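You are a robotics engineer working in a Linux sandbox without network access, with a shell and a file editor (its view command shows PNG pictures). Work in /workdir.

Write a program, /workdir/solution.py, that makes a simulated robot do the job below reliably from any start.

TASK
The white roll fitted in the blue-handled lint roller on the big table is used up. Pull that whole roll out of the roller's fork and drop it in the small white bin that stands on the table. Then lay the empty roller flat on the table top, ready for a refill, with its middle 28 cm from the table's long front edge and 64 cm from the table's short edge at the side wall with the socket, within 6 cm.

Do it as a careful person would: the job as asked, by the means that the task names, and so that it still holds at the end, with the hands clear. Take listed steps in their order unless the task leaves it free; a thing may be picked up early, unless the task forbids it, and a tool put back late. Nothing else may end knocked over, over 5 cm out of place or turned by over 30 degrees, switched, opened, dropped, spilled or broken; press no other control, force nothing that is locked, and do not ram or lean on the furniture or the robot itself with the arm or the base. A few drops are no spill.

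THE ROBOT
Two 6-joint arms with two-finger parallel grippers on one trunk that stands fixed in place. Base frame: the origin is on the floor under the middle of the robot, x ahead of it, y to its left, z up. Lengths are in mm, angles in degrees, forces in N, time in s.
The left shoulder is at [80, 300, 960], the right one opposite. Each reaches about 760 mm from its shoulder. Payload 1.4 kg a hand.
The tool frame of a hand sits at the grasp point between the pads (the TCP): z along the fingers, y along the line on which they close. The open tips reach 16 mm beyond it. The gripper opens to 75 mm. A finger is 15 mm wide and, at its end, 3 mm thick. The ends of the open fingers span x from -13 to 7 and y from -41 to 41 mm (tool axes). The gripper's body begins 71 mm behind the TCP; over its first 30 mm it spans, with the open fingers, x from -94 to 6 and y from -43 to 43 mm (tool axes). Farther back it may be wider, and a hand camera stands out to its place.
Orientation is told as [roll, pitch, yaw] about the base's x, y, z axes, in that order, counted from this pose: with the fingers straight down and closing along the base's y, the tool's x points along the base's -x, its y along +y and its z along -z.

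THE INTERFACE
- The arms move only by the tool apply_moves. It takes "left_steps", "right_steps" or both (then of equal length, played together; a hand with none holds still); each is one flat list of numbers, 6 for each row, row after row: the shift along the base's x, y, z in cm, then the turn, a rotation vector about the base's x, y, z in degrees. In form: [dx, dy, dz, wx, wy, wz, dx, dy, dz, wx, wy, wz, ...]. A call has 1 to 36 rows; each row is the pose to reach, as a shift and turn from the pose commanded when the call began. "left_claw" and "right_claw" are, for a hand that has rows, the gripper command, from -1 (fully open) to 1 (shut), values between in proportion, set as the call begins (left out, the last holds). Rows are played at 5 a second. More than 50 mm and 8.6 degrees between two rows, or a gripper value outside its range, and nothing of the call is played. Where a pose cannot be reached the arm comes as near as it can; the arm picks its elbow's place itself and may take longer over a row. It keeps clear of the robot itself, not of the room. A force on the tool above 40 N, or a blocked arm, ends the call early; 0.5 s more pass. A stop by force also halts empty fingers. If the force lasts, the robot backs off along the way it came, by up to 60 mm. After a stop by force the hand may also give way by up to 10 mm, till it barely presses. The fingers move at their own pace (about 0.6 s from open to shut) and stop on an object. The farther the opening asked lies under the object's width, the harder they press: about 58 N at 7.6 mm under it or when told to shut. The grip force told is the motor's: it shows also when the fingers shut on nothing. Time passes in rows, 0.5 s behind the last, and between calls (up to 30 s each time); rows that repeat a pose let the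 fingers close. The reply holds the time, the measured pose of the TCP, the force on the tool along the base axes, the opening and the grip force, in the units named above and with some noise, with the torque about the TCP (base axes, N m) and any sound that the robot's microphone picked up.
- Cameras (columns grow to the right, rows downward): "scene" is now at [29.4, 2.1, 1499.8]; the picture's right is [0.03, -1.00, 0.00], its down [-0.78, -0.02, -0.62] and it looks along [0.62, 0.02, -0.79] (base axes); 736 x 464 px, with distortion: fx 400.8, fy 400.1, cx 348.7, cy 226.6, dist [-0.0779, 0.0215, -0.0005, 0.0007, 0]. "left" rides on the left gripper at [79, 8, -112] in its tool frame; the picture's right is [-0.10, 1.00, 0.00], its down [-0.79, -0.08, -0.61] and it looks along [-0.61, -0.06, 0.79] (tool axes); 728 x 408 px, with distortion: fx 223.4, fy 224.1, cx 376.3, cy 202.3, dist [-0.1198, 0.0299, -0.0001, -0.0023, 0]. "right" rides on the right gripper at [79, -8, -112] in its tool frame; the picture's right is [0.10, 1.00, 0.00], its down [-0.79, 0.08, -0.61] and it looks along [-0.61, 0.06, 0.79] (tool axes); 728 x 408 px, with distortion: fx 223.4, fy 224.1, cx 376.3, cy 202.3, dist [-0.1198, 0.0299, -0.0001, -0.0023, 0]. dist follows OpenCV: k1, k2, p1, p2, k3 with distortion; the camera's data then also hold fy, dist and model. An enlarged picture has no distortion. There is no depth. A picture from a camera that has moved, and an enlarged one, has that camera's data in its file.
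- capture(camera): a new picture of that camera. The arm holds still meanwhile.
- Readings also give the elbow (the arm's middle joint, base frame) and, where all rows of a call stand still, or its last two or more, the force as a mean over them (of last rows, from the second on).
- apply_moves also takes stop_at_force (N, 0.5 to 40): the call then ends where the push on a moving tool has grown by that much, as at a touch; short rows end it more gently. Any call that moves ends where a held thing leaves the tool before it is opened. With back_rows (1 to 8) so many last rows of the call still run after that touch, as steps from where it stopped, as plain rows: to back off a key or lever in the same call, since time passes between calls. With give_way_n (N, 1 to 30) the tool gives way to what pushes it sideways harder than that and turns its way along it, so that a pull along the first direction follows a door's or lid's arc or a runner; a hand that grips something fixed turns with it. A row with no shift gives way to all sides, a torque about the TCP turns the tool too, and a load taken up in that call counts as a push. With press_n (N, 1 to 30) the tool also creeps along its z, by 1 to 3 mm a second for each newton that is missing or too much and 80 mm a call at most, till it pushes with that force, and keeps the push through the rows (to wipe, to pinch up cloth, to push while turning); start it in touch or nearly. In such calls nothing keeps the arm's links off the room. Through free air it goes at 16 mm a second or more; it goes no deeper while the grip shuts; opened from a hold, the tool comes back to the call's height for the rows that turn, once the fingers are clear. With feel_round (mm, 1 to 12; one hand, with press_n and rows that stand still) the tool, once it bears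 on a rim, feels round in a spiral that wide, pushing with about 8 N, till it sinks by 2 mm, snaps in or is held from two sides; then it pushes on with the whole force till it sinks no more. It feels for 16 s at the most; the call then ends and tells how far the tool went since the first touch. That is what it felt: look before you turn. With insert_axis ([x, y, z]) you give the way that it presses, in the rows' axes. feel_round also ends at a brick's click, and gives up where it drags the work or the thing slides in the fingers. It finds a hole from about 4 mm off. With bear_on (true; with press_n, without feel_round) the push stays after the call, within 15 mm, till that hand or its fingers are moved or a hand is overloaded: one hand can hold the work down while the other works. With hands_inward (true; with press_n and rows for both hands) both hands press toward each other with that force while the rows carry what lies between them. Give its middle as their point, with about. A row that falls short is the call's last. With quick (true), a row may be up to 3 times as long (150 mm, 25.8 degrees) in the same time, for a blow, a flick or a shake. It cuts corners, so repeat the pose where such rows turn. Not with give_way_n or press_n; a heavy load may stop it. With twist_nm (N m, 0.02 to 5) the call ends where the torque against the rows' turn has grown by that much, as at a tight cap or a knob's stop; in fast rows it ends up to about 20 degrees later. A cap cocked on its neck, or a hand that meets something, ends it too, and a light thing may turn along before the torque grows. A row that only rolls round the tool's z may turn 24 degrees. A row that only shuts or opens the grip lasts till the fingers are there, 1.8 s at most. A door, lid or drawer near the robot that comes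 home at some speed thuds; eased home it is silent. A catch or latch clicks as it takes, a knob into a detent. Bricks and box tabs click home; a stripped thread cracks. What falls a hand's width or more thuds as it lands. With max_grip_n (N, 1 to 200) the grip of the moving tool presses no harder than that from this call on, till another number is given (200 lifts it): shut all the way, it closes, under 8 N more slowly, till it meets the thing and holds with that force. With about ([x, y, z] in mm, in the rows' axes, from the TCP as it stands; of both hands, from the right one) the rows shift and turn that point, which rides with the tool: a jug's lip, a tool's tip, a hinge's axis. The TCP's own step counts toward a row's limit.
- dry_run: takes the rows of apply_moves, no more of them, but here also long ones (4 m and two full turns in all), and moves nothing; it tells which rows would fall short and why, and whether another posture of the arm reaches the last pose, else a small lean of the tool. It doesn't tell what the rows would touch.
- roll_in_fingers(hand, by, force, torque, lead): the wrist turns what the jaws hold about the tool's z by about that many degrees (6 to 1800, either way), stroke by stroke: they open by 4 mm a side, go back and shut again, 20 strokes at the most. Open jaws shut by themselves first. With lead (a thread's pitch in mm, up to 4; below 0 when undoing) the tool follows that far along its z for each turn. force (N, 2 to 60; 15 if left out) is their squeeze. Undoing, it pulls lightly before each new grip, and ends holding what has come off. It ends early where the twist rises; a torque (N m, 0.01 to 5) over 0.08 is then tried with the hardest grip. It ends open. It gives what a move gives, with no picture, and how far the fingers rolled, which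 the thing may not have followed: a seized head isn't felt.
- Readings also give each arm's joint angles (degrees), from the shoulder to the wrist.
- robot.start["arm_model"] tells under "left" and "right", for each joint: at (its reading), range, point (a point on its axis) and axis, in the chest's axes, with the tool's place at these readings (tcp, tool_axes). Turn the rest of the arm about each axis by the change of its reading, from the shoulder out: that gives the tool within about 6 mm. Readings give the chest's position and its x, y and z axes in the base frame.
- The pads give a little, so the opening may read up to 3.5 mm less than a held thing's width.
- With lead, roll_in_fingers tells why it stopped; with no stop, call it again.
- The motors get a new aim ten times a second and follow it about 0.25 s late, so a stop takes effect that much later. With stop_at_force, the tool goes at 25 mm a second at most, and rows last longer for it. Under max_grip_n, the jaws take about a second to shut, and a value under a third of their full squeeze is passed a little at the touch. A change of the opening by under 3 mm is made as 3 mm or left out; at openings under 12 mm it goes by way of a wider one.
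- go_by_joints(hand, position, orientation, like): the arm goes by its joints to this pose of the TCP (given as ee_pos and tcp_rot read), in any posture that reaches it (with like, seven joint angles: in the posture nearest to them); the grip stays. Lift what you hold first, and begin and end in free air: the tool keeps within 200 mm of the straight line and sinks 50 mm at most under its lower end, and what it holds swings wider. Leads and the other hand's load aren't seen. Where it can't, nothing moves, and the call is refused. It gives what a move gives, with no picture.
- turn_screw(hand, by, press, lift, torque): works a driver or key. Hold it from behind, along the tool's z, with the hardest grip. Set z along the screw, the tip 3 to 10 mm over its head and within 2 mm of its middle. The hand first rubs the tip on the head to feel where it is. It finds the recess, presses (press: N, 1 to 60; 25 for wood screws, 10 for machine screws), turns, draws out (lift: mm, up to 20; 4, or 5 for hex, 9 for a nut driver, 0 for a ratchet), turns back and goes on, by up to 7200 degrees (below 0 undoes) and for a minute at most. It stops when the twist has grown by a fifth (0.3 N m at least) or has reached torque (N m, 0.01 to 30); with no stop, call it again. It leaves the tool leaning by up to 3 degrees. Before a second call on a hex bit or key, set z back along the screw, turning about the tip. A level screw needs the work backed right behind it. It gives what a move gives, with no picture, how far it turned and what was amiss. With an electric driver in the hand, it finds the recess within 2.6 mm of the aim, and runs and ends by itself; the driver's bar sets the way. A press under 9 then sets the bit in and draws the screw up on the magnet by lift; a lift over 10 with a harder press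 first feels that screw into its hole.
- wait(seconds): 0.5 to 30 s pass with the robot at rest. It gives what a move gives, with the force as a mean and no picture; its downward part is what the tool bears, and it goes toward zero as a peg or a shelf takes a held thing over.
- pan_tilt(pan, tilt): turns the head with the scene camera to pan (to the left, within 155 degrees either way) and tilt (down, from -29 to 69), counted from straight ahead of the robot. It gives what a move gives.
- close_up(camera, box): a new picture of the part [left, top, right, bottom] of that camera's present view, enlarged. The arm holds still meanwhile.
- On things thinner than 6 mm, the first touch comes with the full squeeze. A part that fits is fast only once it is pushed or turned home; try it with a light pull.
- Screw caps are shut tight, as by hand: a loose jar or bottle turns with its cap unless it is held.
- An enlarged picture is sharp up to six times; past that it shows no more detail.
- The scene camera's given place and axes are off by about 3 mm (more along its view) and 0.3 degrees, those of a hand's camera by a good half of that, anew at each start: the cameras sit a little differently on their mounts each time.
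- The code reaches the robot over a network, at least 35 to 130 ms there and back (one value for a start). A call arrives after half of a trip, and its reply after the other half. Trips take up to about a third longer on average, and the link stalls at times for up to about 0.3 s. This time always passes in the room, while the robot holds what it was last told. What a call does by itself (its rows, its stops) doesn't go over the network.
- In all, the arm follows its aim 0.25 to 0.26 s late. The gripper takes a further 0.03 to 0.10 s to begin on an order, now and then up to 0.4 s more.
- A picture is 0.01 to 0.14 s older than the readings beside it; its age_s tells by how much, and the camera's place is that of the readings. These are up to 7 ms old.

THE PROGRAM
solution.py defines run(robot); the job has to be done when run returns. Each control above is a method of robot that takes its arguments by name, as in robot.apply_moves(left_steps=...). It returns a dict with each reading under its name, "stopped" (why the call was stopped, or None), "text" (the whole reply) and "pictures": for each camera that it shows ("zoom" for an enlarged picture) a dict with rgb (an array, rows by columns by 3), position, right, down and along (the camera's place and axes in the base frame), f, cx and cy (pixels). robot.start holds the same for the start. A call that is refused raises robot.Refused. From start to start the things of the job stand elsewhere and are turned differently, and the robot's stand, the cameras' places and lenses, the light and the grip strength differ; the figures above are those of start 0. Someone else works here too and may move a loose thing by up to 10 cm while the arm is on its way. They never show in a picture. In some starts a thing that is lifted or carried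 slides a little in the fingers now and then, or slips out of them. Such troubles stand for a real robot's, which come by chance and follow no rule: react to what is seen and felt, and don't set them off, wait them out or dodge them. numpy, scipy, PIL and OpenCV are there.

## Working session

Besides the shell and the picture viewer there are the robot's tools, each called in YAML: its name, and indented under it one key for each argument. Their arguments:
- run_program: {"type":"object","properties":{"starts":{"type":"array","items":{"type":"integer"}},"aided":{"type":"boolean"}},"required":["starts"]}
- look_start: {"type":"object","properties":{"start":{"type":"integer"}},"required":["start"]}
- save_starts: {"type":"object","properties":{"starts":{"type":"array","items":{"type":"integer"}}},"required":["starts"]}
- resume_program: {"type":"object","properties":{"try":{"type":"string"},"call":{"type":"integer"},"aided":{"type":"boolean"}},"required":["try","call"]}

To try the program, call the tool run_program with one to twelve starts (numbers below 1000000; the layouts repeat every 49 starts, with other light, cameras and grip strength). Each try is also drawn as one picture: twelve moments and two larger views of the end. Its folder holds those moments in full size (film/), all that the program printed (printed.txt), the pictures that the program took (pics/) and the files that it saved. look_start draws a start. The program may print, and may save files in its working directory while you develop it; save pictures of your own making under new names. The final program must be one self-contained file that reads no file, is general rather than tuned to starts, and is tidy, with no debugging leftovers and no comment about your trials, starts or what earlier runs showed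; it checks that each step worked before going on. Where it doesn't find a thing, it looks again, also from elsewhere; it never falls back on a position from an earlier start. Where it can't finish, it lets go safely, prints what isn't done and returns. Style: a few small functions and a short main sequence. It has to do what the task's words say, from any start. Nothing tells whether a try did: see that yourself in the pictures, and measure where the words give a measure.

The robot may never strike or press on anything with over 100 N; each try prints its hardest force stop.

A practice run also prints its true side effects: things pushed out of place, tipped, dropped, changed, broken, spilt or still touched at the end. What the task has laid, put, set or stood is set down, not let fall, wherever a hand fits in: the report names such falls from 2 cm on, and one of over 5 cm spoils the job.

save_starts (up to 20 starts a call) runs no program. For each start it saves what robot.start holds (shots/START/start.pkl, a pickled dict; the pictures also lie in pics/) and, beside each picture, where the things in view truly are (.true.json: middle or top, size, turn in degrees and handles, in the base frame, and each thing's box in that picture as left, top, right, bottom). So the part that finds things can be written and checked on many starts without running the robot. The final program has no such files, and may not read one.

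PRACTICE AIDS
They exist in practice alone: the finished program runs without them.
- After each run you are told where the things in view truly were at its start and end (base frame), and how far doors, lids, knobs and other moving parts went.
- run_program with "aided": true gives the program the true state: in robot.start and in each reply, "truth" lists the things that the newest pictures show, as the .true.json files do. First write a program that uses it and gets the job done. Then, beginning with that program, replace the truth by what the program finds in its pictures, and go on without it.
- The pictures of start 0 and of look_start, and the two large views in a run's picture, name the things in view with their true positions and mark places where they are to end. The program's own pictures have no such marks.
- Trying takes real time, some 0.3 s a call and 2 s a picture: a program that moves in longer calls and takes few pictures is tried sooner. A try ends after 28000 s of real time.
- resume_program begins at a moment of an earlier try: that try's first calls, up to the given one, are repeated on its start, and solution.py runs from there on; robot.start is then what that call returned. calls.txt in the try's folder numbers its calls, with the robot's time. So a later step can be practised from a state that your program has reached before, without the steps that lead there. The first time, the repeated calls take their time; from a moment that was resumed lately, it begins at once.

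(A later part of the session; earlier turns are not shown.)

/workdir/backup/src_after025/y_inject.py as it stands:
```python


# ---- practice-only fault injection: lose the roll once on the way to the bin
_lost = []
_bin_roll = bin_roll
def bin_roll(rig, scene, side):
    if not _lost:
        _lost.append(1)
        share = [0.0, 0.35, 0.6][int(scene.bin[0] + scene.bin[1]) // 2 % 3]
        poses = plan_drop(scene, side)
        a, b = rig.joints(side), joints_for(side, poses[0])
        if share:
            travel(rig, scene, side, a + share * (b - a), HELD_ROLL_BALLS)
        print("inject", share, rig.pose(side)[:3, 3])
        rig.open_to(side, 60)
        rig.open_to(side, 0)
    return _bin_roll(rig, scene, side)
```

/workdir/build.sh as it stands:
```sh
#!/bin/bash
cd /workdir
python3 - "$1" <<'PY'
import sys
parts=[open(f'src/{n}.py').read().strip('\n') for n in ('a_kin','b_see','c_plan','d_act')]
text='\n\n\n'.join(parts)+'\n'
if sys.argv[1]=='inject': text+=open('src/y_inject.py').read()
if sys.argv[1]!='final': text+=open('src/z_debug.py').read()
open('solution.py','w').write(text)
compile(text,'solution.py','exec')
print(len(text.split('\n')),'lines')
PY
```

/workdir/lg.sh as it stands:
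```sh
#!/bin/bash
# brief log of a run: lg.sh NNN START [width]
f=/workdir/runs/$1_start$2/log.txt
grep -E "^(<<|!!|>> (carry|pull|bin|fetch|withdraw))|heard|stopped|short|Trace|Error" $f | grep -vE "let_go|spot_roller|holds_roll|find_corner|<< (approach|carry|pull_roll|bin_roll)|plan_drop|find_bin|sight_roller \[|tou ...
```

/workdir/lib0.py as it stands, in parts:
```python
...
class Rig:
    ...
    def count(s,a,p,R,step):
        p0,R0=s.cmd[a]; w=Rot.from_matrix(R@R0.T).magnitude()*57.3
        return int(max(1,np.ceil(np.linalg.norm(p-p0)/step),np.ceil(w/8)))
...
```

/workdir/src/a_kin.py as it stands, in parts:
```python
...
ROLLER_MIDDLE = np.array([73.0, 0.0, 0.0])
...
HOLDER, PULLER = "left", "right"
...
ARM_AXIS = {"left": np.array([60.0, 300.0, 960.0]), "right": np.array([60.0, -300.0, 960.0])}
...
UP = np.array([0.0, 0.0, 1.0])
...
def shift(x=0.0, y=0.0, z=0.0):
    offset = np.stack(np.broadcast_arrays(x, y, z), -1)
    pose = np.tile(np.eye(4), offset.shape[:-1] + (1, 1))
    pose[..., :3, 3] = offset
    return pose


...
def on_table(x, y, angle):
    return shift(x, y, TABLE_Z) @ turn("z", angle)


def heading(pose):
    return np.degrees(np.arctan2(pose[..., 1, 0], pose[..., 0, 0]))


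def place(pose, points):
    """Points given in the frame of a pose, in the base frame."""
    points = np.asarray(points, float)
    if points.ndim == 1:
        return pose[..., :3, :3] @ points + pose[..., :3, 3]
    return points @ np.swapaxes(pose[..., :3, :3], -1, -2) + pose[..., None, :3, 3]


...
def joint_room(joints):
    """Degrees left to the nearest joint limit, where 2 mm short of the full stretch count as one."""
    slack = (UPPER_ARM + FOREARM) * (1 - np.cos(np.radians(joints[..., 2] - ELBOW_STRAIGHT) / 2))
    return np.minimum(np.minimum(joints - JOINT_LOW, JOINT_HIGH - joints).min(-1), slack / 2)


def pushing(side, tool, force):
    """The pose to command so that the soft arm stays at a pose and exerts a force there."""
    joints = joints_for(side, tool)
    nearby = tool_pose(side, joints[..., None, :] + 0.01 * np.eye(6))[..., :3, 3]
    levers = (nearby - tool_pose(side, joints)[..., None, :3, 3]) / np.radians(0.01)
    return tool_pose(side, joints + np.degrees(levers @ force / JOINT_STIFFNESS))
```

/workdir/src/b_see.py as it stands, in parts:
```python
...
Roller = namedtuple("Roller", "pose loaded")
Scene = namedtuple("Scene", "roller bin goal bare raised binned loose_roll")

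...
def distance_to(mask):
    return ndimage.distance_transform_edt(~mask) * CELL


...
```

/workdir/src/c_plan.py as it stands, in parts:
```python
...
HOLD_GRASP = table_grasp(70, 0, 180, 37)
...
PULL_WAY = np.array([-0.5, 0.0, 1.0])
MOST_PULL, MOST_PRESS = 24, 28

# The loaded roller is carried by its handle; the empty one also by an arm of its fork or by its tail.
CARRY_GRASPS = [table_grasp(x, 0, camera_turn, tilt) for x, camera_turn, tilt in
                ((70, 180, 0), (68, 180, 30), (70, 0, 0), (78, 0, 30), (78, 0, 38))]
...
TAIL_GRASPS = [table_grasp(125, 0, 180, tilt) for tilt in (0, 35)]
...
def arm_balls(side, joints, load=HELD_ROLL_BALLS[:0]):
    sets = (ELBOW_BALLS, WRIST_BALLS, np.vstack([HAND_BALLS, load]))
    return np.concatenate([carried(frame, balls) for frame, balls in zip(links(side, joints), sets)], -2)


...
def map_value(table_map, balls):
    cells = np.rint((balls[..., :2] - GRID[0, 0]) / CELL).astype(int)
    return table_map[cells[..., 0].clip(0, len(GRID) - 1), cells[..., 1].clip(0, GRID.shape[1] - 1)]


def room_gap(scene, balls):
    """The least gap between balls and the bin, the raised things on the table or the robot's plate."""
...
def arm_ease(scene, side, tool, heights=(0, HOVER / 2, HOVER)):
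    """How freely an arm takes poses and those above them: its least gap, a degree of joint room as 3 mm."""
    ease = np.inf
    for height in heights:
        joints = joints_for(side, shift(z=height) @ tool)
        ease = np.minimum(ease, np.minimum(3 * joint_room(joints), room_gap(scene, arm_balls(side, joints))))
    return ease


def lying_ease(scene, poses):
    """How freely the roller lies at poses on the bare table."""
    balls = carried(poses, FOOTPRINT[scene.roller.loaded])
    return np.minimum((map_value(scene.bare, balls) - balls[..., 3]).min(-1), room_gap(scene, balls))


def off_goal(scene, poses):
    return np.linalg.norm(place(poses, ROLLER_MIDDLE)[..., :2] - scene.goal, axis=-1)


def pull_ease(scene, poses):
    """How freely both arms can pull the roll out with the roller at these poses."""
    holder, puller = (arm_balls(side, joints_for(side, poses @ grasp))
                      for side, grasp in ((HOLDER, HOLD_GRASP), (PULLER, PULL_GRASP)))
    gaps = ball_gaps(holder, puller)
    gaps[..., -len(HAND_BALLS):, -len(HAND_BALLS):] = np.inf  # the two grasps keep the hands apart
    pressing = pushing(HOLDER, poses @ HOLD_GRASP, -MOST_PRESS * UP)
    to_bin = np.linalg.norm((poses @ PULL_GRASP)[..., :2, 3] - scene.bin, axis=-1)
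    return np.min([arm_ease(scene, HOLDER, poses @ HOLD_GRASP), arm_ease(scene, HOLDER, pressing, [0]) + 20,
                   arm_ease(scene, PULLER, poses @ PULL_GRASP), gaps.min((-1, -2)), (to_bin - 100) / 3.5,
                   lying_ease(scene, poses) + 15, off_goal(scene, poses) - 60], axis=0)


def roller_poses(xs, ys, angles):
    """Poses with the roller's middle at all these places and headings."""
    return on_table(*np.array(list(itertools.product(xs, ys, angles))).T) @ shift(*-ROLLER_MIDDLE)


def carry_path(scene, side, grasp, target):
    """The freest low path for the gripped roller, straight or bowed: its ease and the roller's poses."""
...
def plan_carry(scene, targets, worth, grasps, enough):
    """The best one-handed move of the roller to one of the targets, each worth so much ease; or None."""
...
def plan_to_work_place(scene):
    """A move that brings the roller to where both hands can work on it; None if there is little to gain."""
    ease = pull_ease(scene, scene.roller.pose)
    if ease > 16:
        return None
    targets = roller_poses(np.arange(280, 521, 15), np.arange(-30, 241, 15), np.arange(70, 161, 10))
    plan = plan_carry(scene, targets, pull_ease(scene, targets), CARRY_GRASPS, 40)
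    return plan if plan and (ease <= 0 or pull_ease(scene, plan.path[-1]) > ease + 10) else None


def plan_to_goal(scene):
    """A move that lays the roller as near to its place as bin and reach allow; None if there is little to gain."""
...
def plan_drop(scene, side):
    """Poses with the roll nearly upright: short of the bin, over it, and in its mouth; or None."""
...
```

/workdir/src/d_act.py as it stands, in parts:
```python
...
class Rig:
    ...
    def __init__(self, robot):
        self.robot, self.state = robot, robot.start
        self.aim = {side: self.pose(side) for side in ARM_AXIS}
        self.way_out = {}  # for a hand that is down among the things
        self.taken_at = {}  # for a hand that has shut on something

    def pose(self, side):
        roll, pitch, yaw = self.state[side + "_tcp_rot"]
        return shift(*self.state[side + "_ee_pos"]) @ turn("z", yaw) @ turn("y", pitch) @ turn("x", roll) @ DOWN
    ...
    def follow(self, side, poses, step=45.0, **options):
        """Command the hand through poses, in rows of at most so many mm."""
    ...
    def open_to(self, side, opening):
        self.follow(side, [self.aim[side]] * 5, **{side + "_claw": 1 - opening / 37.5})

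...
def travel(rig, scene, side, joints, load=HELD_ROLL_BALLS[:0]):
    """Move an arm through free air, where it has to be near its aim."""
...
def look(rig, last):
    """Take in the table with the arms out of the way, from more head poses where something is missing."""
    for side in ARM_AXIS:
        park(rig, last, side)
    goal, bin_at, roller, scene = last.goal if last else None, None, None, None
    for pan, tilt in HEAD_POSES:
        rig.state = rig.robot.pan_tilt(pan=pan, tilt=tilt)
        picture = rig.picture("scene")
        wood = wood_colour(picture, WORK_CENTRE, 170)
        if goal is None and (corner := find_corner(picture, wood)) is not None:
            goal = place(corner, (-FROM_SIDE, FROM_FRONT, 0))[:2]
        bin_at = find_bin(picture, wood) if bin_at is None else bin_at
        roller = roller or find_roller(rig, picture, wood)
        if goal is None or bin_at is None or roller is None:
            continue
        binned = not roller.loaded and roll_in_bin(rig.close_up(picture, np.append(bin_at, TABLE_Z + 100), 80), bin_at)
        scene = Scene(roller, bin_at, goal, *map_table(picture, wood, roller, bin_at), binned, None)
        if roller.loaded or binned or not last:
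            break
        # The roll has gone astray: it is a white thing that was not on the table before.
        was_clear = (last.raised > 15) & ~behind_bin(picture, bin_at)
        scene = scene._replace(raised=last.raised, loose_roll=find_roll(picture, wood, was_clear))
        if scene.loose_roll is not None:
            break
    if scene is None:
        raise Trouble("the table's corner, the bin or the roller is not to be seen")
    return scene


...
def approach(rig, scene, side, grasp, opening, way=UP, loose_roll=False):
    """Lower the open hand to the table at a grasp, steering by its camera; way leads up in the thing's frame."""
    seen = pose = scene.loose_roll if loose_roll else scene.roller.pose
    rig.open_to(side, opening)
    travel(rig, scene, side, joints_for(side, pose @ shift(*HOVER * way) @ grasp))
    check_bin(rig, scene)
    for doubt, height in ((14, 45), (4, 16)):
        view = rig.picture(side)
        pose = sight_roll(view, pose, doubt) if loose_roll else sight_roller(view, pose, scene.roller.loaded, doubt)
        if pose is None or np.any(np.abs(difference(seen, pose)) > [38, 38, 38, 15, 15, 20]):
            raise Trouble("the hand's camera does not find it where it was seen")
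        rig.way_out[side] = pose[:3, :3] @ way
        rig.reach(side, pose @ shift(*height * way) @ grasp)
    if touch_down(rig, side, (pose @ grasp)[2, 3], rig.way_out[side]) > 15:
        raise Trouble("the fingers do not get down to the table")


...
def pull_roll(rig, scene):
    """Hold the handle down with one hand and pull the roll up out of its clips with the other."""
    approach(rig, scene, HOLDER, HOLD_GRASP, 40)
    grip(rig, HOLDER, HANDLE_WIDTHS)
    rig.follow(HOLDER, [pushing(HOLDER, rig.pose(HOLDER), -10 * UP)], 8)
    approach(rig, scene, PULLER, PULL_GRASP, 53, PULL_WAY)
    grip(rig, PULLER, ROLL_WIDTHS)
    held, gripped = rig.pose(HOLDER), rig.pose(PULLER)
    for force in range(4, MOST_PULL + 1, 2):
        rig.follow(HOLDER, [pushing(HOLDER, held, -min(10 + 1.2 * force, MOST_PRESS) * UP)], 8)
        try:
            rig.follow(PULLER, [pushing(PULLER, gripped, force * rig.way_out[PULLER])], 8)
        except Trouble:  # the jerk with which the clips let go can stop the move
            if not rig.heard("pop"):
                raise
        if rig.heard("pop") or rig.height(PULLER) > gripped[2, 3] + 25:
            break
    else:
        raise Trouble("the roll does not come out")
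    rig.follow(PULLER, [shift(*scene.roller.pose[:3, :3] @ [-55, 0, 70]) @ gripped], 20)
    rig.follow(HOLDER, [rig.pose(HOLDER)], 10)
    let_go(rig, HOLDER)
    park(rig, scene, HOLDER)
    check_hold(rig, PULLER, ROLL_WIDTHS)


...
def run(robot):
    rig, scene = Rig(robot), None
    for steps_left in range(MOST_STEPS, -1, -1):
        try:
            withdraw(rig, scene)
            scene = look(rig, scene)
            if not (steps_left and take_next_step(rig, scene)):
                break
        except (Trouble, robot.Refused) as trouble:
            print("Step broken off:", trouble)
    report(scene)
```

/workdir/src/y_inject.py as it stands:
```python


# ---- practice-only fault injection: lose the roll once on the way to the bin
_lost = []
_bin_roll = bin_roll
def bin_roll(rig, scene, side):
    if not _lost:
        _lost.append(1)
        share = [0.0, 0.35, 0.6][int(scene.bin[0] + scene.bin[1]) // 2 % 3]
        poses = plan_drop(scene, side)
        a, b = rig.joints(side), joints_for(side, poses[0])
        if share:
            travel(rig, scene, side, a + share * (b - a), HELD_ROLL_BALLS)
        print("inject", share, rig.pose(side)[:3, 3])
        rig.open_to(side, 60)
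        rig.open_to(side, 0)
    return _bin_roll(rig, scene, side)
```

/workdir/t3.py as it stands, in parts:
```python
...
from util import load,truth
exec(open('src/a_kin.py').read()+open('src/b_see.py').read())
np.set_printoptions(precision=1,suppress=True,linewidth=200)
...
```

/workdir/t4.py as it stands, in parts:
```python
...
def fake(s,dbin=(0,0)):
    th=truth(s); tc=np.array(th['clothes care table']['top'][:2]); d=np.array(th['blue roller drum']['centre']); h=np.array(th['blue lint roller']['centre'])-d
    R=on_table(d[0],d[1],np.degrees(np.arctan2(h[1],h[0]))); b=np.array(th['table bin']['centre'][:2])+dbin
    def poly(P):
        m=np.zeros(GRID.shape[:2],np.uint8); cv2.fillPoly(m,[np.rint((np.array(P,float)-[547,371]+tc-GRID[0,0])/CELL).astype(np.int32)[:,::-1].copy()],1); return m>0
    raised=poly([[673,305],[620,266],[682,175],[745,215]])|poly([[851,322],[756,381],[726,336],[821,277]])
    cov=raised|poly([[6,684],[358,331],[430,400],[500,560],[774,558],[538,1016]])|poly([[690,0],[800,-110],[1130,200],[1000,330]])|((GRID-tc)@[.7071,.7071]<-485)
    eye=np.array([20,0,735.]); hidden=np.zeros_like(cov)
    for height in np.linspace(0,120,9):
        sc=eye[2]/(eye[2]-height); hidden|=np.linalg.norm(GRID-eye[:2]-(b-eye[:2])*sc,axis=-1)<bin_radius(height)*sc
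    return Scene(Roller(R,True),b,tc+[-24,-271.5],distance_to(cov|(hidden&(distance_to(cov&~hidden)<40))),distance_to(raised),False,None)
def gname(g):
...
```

View /workdir/runs/026_start226/film/09_677s.png

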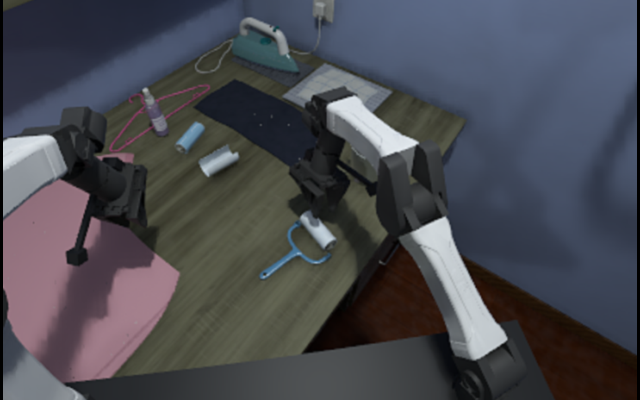

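```bash
cd /workdir && python3 - <<'PY'
def sub(path, old, new):
    t=open(path).read()
    assert t.count(old)==1, (path, old[:50], t.count(old))
    open(path,'w').write(t.replace(old,new))
c='src/c_plan.py'; d='src/d_act.py'; b='src/b_see.py'
sub(c,'''MOST_PULL, MOST_PRESS = 24, 28
''','''MOST_PULL, MOST_PRESS = 24, 28
MOST_LEAD = 120.0  # of a command over the hand; with more, the robot takes the arm to be blocked
''')
sub(c,'''def pull_ease(scene, poses):
''','''def press_limit(tool):
    """How hard the holder can press down at a pose."""
    return MOST_LEAD / np.linalg.norm((pushing(HOLDER, tool, -UP) - tool)[..., :3, 3], axis=-1).clip(1)


def pull_ease(scene, poses):
''')
sub(c,'''                   lying_ease(scene, poses) + 15, off_goal(scene, poses) - 60], axis=0)
''','''                   4 * (press_limit(poses @ HOLD_GRASP) - 20), lying_ease(scene, poses) + 15,
                   off_goal(scene, poses) - 60], axis=0)
''')
sub(c,'''        ease = np.minimum(ease, np.minimum(3 * joint_room(joints), room_gap(scene, arm_balls(side, joints))))
    return ease
''','''        ease = np.minimum(ease, np.minimum(3 * joint_room(joints), room_gap(scene, arm_balls(side, joints))))
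    failures = sum(np.abs((tool - pose) * [100, 100, 100, 1]).max((-1, -2)) < 35
                   for hand, pose in scene.failed if hand == side)
    return np.where(failures > 1, np.minimum(ease, 2), ease)
''')
sub(c,'''    """How freely an arm takes poses and those above them: its least gap, a degree of joint room as 3 mm."""
''','''    """How freely an arm takes poses and those above them: its least gap, a degree of joint room as 3 mm.

    Poses like those at which a step has failed twice are a last resort.
    """
''')
sub(b,'''"roller bin goal bare raised binned loose_roll")''','''"roller bin goal bare raised binned loose_roll failed")''')
sub(d,'''        self.taken_at = {}  # for a hand that has shut on something
''','''        self.taken_at = {}  # for a hand that has shut on something
        self.grasps = []  # hand and pose, of the step under way
        self.failed = []  # the same, of steps that were broken off
''')
sub(d,'''binned, None)
''','''binned, None, rig.failed)
''')
sub(d,'''    rig.open_to(side, opening)
    travel(''','''    rig.grasps.append((side, pose @ grasp))
    rig.open_to(side, opening)
    travel(''')
sub(d,'''        rig.follow(HOLDER, [pushing(HOLDER, held, -min(10 + 1.2 * force, MOST_PRESS) * UP)], 8)
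        try:
''','''        press = min(10 + 1.2 * force, MOST_PRESS, press_limit(held))
        try:
            rig.follow(HOLDER, [pushing(HOLDER, held, -press * UP)], 8)
''')
sub(d,'''            print("Step broken off:", trouble)
''','''            print("Step broken off:", trouble)
            rig.failed += rig.grasps
        rig.grasps = []
''')
sub('t4.py',"distance_to(raised),False,None)","distance_to(raised),False,None,[])")
PY
./build.sh dev; timeout 560 python3 t4.py | cut -c1-150 | awk '{print}' | sed -E 's/ease st//g; s/ +/ /g' | cut -c1-120
```

```text
1071 lines
 0 pe -165 l g3 to [445. 165.] 70 62 way 63 end 63 lie 141 pe 42 d 275 | l g0 to [523. 100.] 50 91 way 50 end 36 lie 97 
 1 pe -61 l g0 to [325. 240.] 90 81 way 49 end 89 lie 29 pe 40 d 247 | l g0 to [523. 100.] 50 89 way 33 end 33 lie 65 of
 2 pe 15 l g0 to [460. 150.] 70 53 way 76 end 82 lie 112 pe 40 d 243 | l g1 to [559. 64.] 110 64 way 56 end 38 lie 69 of
 3 pe -61 l g2 to [355. 165.] 70 73 way 69 end 92 lie 78 pe 43 d 333 | l g0 to [488. 64.] 60 109 way 59 end 40 lie 78 of
 4 pe -57 l g1 to [415. 135.] 90 61 way 59 end 139 lie 39 pe 45 d 309 | r g12 to [665. -42.] 40 130 way 39 end 31 lie 76
 5 pe -22 l g0 to [355. 105.] 70 44 way 44 end 106 lie 45 pe 43 d 335 | r g3 to [559. -8.] 40 110 way 37 end 37 lie 37 o
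 6 pe -95 l g3 to [445. 150.] 70 153 way 57 end 57 lie 51 pe 52 d 293 | l g4 to [594. 28.] 0 42 way 42 end 42 lie 93 off
 7 pe 22 | r g3 to [559. -8.] 50 88 way 49 end 31 lie 96 off 0 | drop 75 27 22 0.0 0.5
 8 pe -11 l g0 to [355. 105.] 70 55 way 55 end 106 lie 45 pe 43 d 427 | r g3 to [559. -8.] 50 110 way 49 end 31 lie 96 o
 9 pe -25 l g0 to [415. 135.] 90 76 way 106 end 89 lie 123 pe 41 d 245 | l g0 to [523. 100.] 50 89 way 50 end 36 lie 97 
10 pe -34 l g0 to [355. 90.] 90 68 way 10 end 98 lie 99 pe 40 d 293 | l g0 to [488. 64.] 60 98 way 59 end 40 lie 101 off
11 pe -30 l g0 to [370. 150.] 100 94 way 96 end 104 lie 76 pe 45 d 325 | l g1 to [559. 64.] 110 99 way 56 end 38 lie 94 
12 pe -129 l g2 to [370. 90.] 70 32 way 50 end 60 lie 102 pe 57 d 365 | l g1 to [523. 28.] 90 107 way 50 end 32 lie 106 
13 pe 39 | r g3 to [559. -8.] 40 101 way 40 end 37 lie 67 off 0 | drop 75 16 22 0.0 0.8
14 pe -6 l g0 to [325. 165.] 100 73 way 72 end 103 lie 52 pe 48 d 270 | l g0 to [488. 64.] 60 103 way 43 end 40 lie 59 o
15 pe -94 l g3 to [460. 150.] 70 142 way 60 end 60 lie 59 pe 50 d 395 | r g4 to [559. -8.] 70 45 way 60 end 49 lie 106 o
16 pe -63 l g0 to [340. 165.] 100 72 way 51 end 113 lie 31 pe 46 d 306 | l g1 to [523. 28.] 100 74 way 50 end 52 lie 62 
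17 pe -118 l g2 to [370. 150.] 70 70 way 57 end 87 lie 51 pe 57 d 355 | l g1 to [594. 100.] 130 76 way 51 end 33 lie 75 
18 pe -102 l g2 to [355. 165.] 70 97 way 48 end 92 lie 28 pe 43 d 329 | l g1 to [523. 28.] 90 70 way 48 end 32 lie 83 of
19 pe -95 l g3 to [460. 165.] 70 118 way 66 end 66 lie 99 pe 41 d 274 | l g1 to [559. 64.] 110 57 way 56 end 38 lie 76 o
20 pe -10 l g0 to [355. 150.] 70 35 way 38 end 97 lie 42 pe 41 d 245 | l g8 to [507. 44.] 10 45 way 20 end 20 lie 21 off
21 pe -28 l g0 to [310. 180.] 100 42 way 51 end 88 lie 42 pe 41 d 243 | l g5 to [507. 60.] -130 43 way 8 end 24 lie 8 of
22 pe -86 l g3 to [400. 165.] 70 84 way 53 end 53 lie 63 pe 41 d 244 | l g1 to [559. 64.] 110 64 way 53 end 38 lie 53 of
23 pe -40 l g2 to [370. 135.] 70 73 way 79 end 80 lie 59 pe 40 d 241 | r g12 to [594. 28.] 40 35 way 30 end 30 lie 30 of
24 pe 6 l g1 to [400. 75.] 80 153 way 85 end 131 lie 68 pe 41 d 299 | r g11 to [594. 28.] 30 79 way 55 end 52 lie 93 off
25 pe -49 l g0 to [400. 75.] 80 44 way 57 end 83 lie 68 pe 41 d 309 | l g1 to [559. 64.] 110 131 way 56 end 38 lie 94 of
26 pe -67 l g1 to [460. 120.] 80 76 way 95 end 98 lie 125 pe 40 d 264 | l g1 to [559. 64.] 110 98 way 56 end 38 lie 94 o
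27 pe -92 l g3 to [430. 120.] 70 100 way 41 end 41 lie 111 pe 54 d 292 | l g1 to [523. 28.] 90 81 way 50 end 32 lie 106 
28 pe -60 l g0 to [460. 165.] 70 49 way 47 end 85 lie 99 pe 41 d 284 | l g1 to [559. 64.] 110 57 way 56 end 38 lie 94 of
29 pe -26 l g0 to [295. 240.] 100 86 way 26 end 72 lie 61 pe 25 d 188 | l g9 to [523. 100.] 150 68 way 31 end 50 lie 38 
30 pe -74 r g0 to [355. 105.] 120 66 way 27 end 27 lie 83 pe 15 d 396 | r g3 to [559. -8.] 50 69 way 49 end 31 lie 96 of
31 pe -25 l g0 to [460. 165.] 70 81 way 55 end 85 lie 47 pe 41 d 258 | l g12 to [559. -8.] 0 59 way 31 end 77 lie 31 off
32 pe -170 l g2 to [385. 165.] 70 52 way 68 end 96 lie 48 pe 50 d 335 | l g1 to [523. 28.] 90 66 way 50 end 32 lie 92 of
33 pe -61 l g0 to [310. 195.] 100 43 way 40 end 88 lie 31 pe 38 d 236 | l g9 to [531. 44.] 180 94 way 16 end 35 lie 21 o
34 pe -149 l g2 to [355. 165.] 70 64 way 48 end 92 lie 28 pe 43 d 358 | l g1 to [523. 28.] 90 70 way 48 end 32 lie 91 of
35 pe -160 l g3 to [370. 180.] 70 58 way 52 end 52 lie 41 pe 42 d 247 | l g1 to [559. 64.] 130 59 way 30 end 48 lie 33 o
36 pe 24 | r g3 to [559. -8.] 50 75 way 49 end 31 lie 96 off 0 | drop 75 42 22 0.0 0.5
37 pe -152 l g4 to [475. 135.] 70 46 way 38 end 42 lie 81 pe 49 d 329 | r g4 to [559. -8.] 70 44 way 36 end 34 lie 103 o
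38 pe -56 l g1 to [415. 135.] 90 38 way 57 end 139 lie 47 pe 45 d 376 | r g12 to [594. 28.] 90 130 way 49 end 31 lie 106
39 pe -21 l g0 to [355. 120.] 70 44 way 44 end 109 lie 68 pe 43 d 370 | l g1 to [559. 64.] 110 96 way 56 end 38 lie 94 o
40 pe -32 l g1 to [400. 75.] 80 139 way 92 end 131 lie 72 pe 41 d 337 | r g3 to [559. -8.] 50 122 way 49 end 31 lie 96 o
41 pe -184 l g2 to [340. 195.] 80 57 way 56 end 76 lie 36 pe 41 d 245 | l g5 to [488. 64.] -140 51 way 32 end 34 lie 40 
42 pe -25 l g0 to [295. 225.] 100 44 way 41 end 73 lie 21 pe 33 d 216 | l g9 to [488. 64.] 150 79 way 31 end 60 lie 33 o
43 pe -25 l g0 to [325. 165.] 100 44 way 60 end 103 lie 42 pe 42 d 248 | l g9 to [551. 25.] -170 110 way 10 end 10 lie 1
44 pe 35 | l g1 to [594. 100.] 130 51 way 33 end 33 lie 49 off 0 | drop 75 35 22 0.0 0.7
45 pe -65 l g0 to [355. 150.] 100 62 way 55 end 108 lie 35 pe 48 d 389 | l g1 to [523. 28.] 100 88 way 55 end 52 lie 98 
46 pe -185 l g2 to [370. 120.] 70 58 way 49 end 73 lie 29 pe 44 d 259 | l g1 to [559. 0.] 150 92 way 28 end 30 lie 28 of
47 pe -31 l g0 to [310. 210.] 100 95 way 87 end 88 lie 72 pe 43 d 257 | l g1 to [523. 100.] 100 49 way 35 end 66 lie 35 
48 pe -25 l g0 to [460. 120.] 80 60 way 54 end 71 lie 71 pe 40 d 306 | r g4 to [559. -8.] 60 59 way 51 end 48 lie 75 off
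```

```bash
cd /workdir && cat > t10.py <<'PY'
import sys
seed=int(sys.argv[1]); N=int(sys.argv[2]); sys.argv=sys.argv[:1]
src=open('t4.py').read().split("if __name__")[0]; exec(src)
rng=np.random.default_rng(seed)
def disturb(s,sc,what):
    for _ in range(200):
        a=rng.uniform(0,2*np.pi); d=rng.uniform(40,100)*np.array([np.cos(a),np.sin(a)])
        if what=='bin':
            n=fake(s,d)._replace(roller=sc.roller)
            if map_value(sc.bare,n.bin)<55 or lying_ease(n,n.roller.pose)<10: continue
        else:
            P=sc.roller.pose; m=place(P,ROLLER_MIDDLE)[:2]+d
            n=sc._replace(roller=Roller(on_table(*m,heading(P)+rng.uniform(-20,20))@shift(*-ROLLER_MIDDLE),sc.roller.loaded))
            if lying_ease(n,n.roller.pose)<10: continue
        return n,d
    return sc,np.zeros(2)
bad=0
for k in range(N):
    s=int(rng.integers(49)); what=rng.choice(['bin','rol']); when=int(rng.choice([0,0,1,2]))
    sc=fake(s); d=None; n=0; why=''
    if when==0: sc,d=disturb(s,sc,what)
    for i in range(5):
        c=plan_to_work_place(sc)
        if c: sc=sc._replace(roller=Roller(c.path[-1],True)); n+=1
        if when==1 and d is None: sc,d=disturb(s,sc,what); continue
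        if not c: break
    pe=pull_ease(sc,sc.roller.pose)
    if pe<=0: why='NOPULL'
    elif plan_drop(sc,'right') is None: why='NODROP'
    else:
        sc=sc._replace(roller=Roller(sc.roller.pose,False))
        if when==2: sc,d=disturb(s,sc,what)
        for i in range(3):
            c=plan_to_goal(sc)
            if not c: break
            sc=sc._replace(roller=Roller(c.path[-1],False)); n+=1
        if off_goal(sc,sc.roller.pose)>52: why='NOGOAL'
    if why:
        bad+=1; print(why,s,what,when,d,'rol',place(sc.roller.pose,ROLLER_MIDDLE)[:2],'%.0f'%heading(sc.roller.pose),'bin',sc.bin,'goal',sc.goal,'bin-goal %.0f pe %.0f'%(np.linalg.norm(sc.bin-sc.goal),pe),flush=True)
print('bad',bad,'of',N)
PY
(timeout 570 python3 t10.py 1 250 > /tmp/m1.txt &  timeout 570 python3 t10.py 2 250 > /tmp/m2.txt; wait); cat /tmp/m1.txt /tmp/m2.txt
```

```text
NOPULL 4 rol 0 [ 26. -52.] rol [577.  18.] -161 bin [ 543. -219.] goal [665. -42.] bin-goal 215 pe -70
NOPULL 33 rol 1 [-89.  -8.] rol [221. 187.] 119 bin [499. -34.] goal [523.  28.] bin-goal 67 pe -42
bad 2 of 250
NOPULL 2 rol 0 [85.  1.] rol [578. 101.] 83 bin [ 511. -149.] goal [559.  64.] bin-goal 218 pe -25
NOPULL 37 rol 0 [ 45. -19.] rol [657.  31.] -20 bin [ 542. -250.] goal [559.  -8.] bin-goal 243 pe -176
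NOPULL 21 rol 1 [-92. -25.] rol [218. 155.] 116 bin [539.  -3.] goal [523.  28.] bin-goal 35 pe -36
bad 3 of 250
```

```bash
cd /workdir && cat > t11.py <<'PY'
src=open('t4.py').read().split("if __name__")[0]; exec(src)
for s,m,h in ((4,(577,18),-161),(2,(578,101),83),(37,(657,31),-20),(33,(221,187),119),(21,(218,155),116)):
    sc=fake(s); sc=sc._replace(roller=Roller(on_table(*m,h)@shift(*-ROLLER_MIDDLE),True))
    targets = roller_poses(np.arange(280, 521, 15), np.arange(-30, 241, 15), np.arange(70, 161, 10)); w=pull_ease(sc,targets); T=targets[w>0]; w=w[w>0]
    print(s,m,h,len(T))
    for side in ARM_AXIS:
        for i,g in enumerate(CARRY_GRASPS+TAIL_GRASPS):
            a=arm_ease(sc,side,sc.roller.pose@g)
            if a>-10:
                e=np.minimum(w,arm_ease(sc,side,T@g)); k=np.argmax(e)
                print('  ',side,i,'start %.0f end %.0f'%(a,e[k]),place(T[k],ROLLER_MIDDLE)[:2],'%.0f'%heading(T[k]),'way %.0f'%carry_path(sc,side,g,T[k])[0])
PY
python3 t11.py
```

```text
4 (577, 18) -161 914
   left 6 start 45 end 65 [370. 150.] 80 way 62
   right 6 start 104 end -2 [355.  30.] 130 way 3
2 (578, 101) 83 728
37 (657, 31) -20 1031
33 (221, 187) 119 487
   right 3 start -9 end 38 [310. 195.] 100 way -3
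   right 4 start -1 end 38 [310. 195.] 100 way 3
21 (218, 155) 116 664
   left 0 start -10 end 42 [310. 195.] 100 way 2
   right 4 start -4 end 42 [310. 195.] 100 way -1
```

```bash
cd /workdir && cat runs/0*_start*/printed.txt | grep -i "broken off" | cut -c1-110 | sort | uniq -c | sort -rn | head -20; grep -l "does not find" runs/*/printed.txt; grep -l "bin has been" runs/*/printed.txt; ls runs | wc -l
```

```text
     53 Step broken off: the hand's camera does not find it where it was seen
      9 Step broken off: the right hand does not hold its thing
      7 Step broken off: the bin has been moved
      6 Step broken off: stopped in row 2 (left hand): the arm was blocked (hand on something outside); the commanded 
      3 Step broken off: a pose is out of the left arm's reach
      2 Step broken off: the table is out of view
      2 Step broken off: stopped in row 2 (left hand): the arm was blocked; the commanded pose is now the measured one
      1 Step broken off: the right arm was stopped: stopped in row 2 (right hand): the arm was blocked (hand on the ot
      1 Step broken off: the right arm was stopped: stopped in row 2 (left hand): the force on the tool passed its lim
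      1 Step broken off: the left hand does not get to its pose
      1 Step broken off: the left arm was stopped: stopped in row 2 (left hand): the held thing left the tool; the com
      1 Step broken off: stopped in row 9 (left hand): the held thing left the tool; the commanded pose is now the mea
      1 Step broken off: stopped in row 5 (left hand): the held thing left the tool; the commanded pose is now the mea
      1 Step broken off: stopped in row 14 (right hand): the held thing left the tool; the commanded pose is now the m
      1 Step broken off: something holds the left hand back
runs/018_start10/printed.txt
runs/018_start29/printed.txt
runs/022_start57/printed.txt
runs/022_start58/printed.txt
runs/022_start60/printed.txt
runs/022_start61/printed.txt
runs/018_start4/printed.txt
runs/020_start4/printed.txt
runs/024_start111/printed.txt
68
```

```bash
cd /workdir && for r in "018 10" "018 29"; do ./lg.sh $r 140 | head -14; echo; done; python3 - <<'PY'
import re,glob,numpy as np
# jumps of roller or bin between consecutive looks that no carry explains
for f in sorted(glob.glob('/workdir/runs/0*_start*/log.txt')):
    last=None; acted=False; out=[]; step=''
    for l in open(f):
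        m=re.match(r'>> (carry|pull_roll|bin_roll|fetch_roll)',l)
        if m: step=m[1]
        if l.startswith('<< carry'): acted=True
        m=re.match(r'<< look Scene.*mid \[([^\]]*)\] bin \[([^\]]*)\]',l)
        if m:
            mid,b=(np.array(x.split(),float) for x in m.groups())
            if last is not None:
                if np.linalg.norm(b-last[1])>20: out.append('bin %s during %s'%(b-last[1],step))
                if not acted and np.linalg.norm(mid-last[0])>25: out.append('roller %s during %s'%((mid-last[0]).round(),step))
            last=(mid,b); acted=False
    if out: print(f[14:-8],out)
PY
```

```text
<< look Scene(rol [ 377.1  -16.2 -136.6] loaded True mid [324.1 -66.3] bin [ 518. -224.] goal [483.   71.9] binned False loose None)
<< plan_to_work_place Carry(left grasp [ 70.   0.  16. 180.   0.  -0.] to mid [310.  30.] hd 140 n 14)
>> carry []
<< look Scene(rol [370.6 -24.1 140.7] loaded True mid [314.1  22.1] bin [ 518. -224.] goal [483.   71.9] binned False loose None)
>> pull_roll []
  #60 75.9 l gap 17.7  ["left hand out of reach, approached as far as the arm can: row 7 (row 7: the arm would meet the robot's body; short 
  #82 99.5 l gap 17.6  ["left hand out of reach, approached as far as the arm can: row 1 (row 1: the arm would meet the robot's body; short 
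  #84 101.2 l gap 17.6  ["left hand out of reach, approached as far as the arm can: row 1 (row 1: the arm would meet the robot's body; short
  #86 102.8 l gap 17.6  ["left hand out of reach, approached as far as the arm can: row 1 (row 1: the arm would meet the robot's body; short
  #88 104.4 l gap 17.6  ["left hand out of reach, approached as far as the arm can: row 1 (row 1: the arm would meet the robot's body; short
  #90 105.9 l gap 17.6  ["left hand out of reach, approached as far as the arm can: row 1 (row 1: the arm would meet the robot's body; short
  #92 107.5 l gap 17.6  ["left hand out of reach, approached as far as the arm can: row 1 (row 1: the arm would meet the robot's body; short
  #103 116.2 r gap 38.5  ['heard: pop']
  #108 126.0 l gap 35.5  ['left hand out of reach, approached as far as the arm can: row 3 (row 3: the arm would meet the other arm; short b

<< look Scene(rol [468.5 227.  140.8] loaded True mid [411.9 273.1] bin [442.  38.] goal [516.2 106.8] binned False loose None)
<< plan_to_work_place Carry(left grasp [ 70.   0.  16. 180.   0.  -0.] to mid [310.  75.] hd 70 n 15)
>> carry []
<< look Scene(rol [285.6  10.2  71. ] loaded True mid [309.4  79.2] bin [442.  38.] goal [516.2 106.8] binned False loose None)
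>> pull_roll []
  #85 111.4 r gap 38.2  ['heard: pop']
  #93 119.7 r gap 38.2 stopped in row 2 (right hand): the arm was blocked (hand on the other arm); the commanded pose is now the measured on
!! pull_roll Trouble('the right arm was stopped: stopped in row 2 (right hand): the arm was blocked (hand on the other arm); the commanded p
  #116 145.1 l gap 35.9  ['left hand out of reach, approached as far as the arm can: row 4 (row 4: the arm would meet the other arm; short b
<< find_roll [336. -76. 760.   0.   0.  75.]
<< look Scene(rol [333.6 -50.1  69.2] loaded False mid [359.6  18.1] bin [458.  34.] goal [516.2 106.8] binned False loose [336. -76. 760.  
<< plan_fetch (left, [  0.   0.  16. 180.   0.  90.])
>> fetch_roll ['left']
  #126 165.9 l gap 69.8  ["left hand out of reach, approached as far as the arm can: row 1 (row 1: the arm would meet the robot's body; shor

018_start10 ['roller [ 76. -87.] during bin_roll']
018_start29 ['roller [ 50. -61.] during pull_roll']
018_start37 ['roller [ 81. -41.] during pull_roll']
018_start4 ['bin [-2. 76.] during carry']
020_start29 ['bin [-16. -66.] during bin_roll']
020_start37 ['roller [  74. -157.] during carry']
020_start4 ['roller [123. -63.] during carry']
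023_start55 ['roller [-40.  24.] during carry', 'bin [-84.  20.] during bin_roll']
024_start111 ['bin [ 54. -74.] during pull_roll', 'roller [192. -34.] during carry']
024_start98 ['roller [  94. -110.] during carry']
025_start171 ['roller [161. -12.] during carry']
```

```bash
cd /workdir && python3 - <<'PY'
def sub(path, old, new):
    t=open(path).read()
    assert t.count(old)==1, (path, old[:50], t.count(old))
    open(path,'w').write(t.replace(old,new))
c='src/c_plan.py'
sub(c,'''    plan = plan_carry(scene, targets, pull_ease(scene, targets), CARRY_GRASPS, 40)
''','''    worth = pull_ease(scene, targets)
    plan = plan_carry(scene, targets, worth, CARRY_GRASPS, 40) or plan_carry(scene, targets, worth, TAIL_GRASPS, 40)
''')
sub(c,'''# The loaded roller is carried by its handle; the empty one also by an arm of its fork or by its tail.''','''# The roller is best carried by its handle, else by its tail or, when empty, by an arm of its fork.''')
PY
./build.sh dev
```

```text
1072 lines
```

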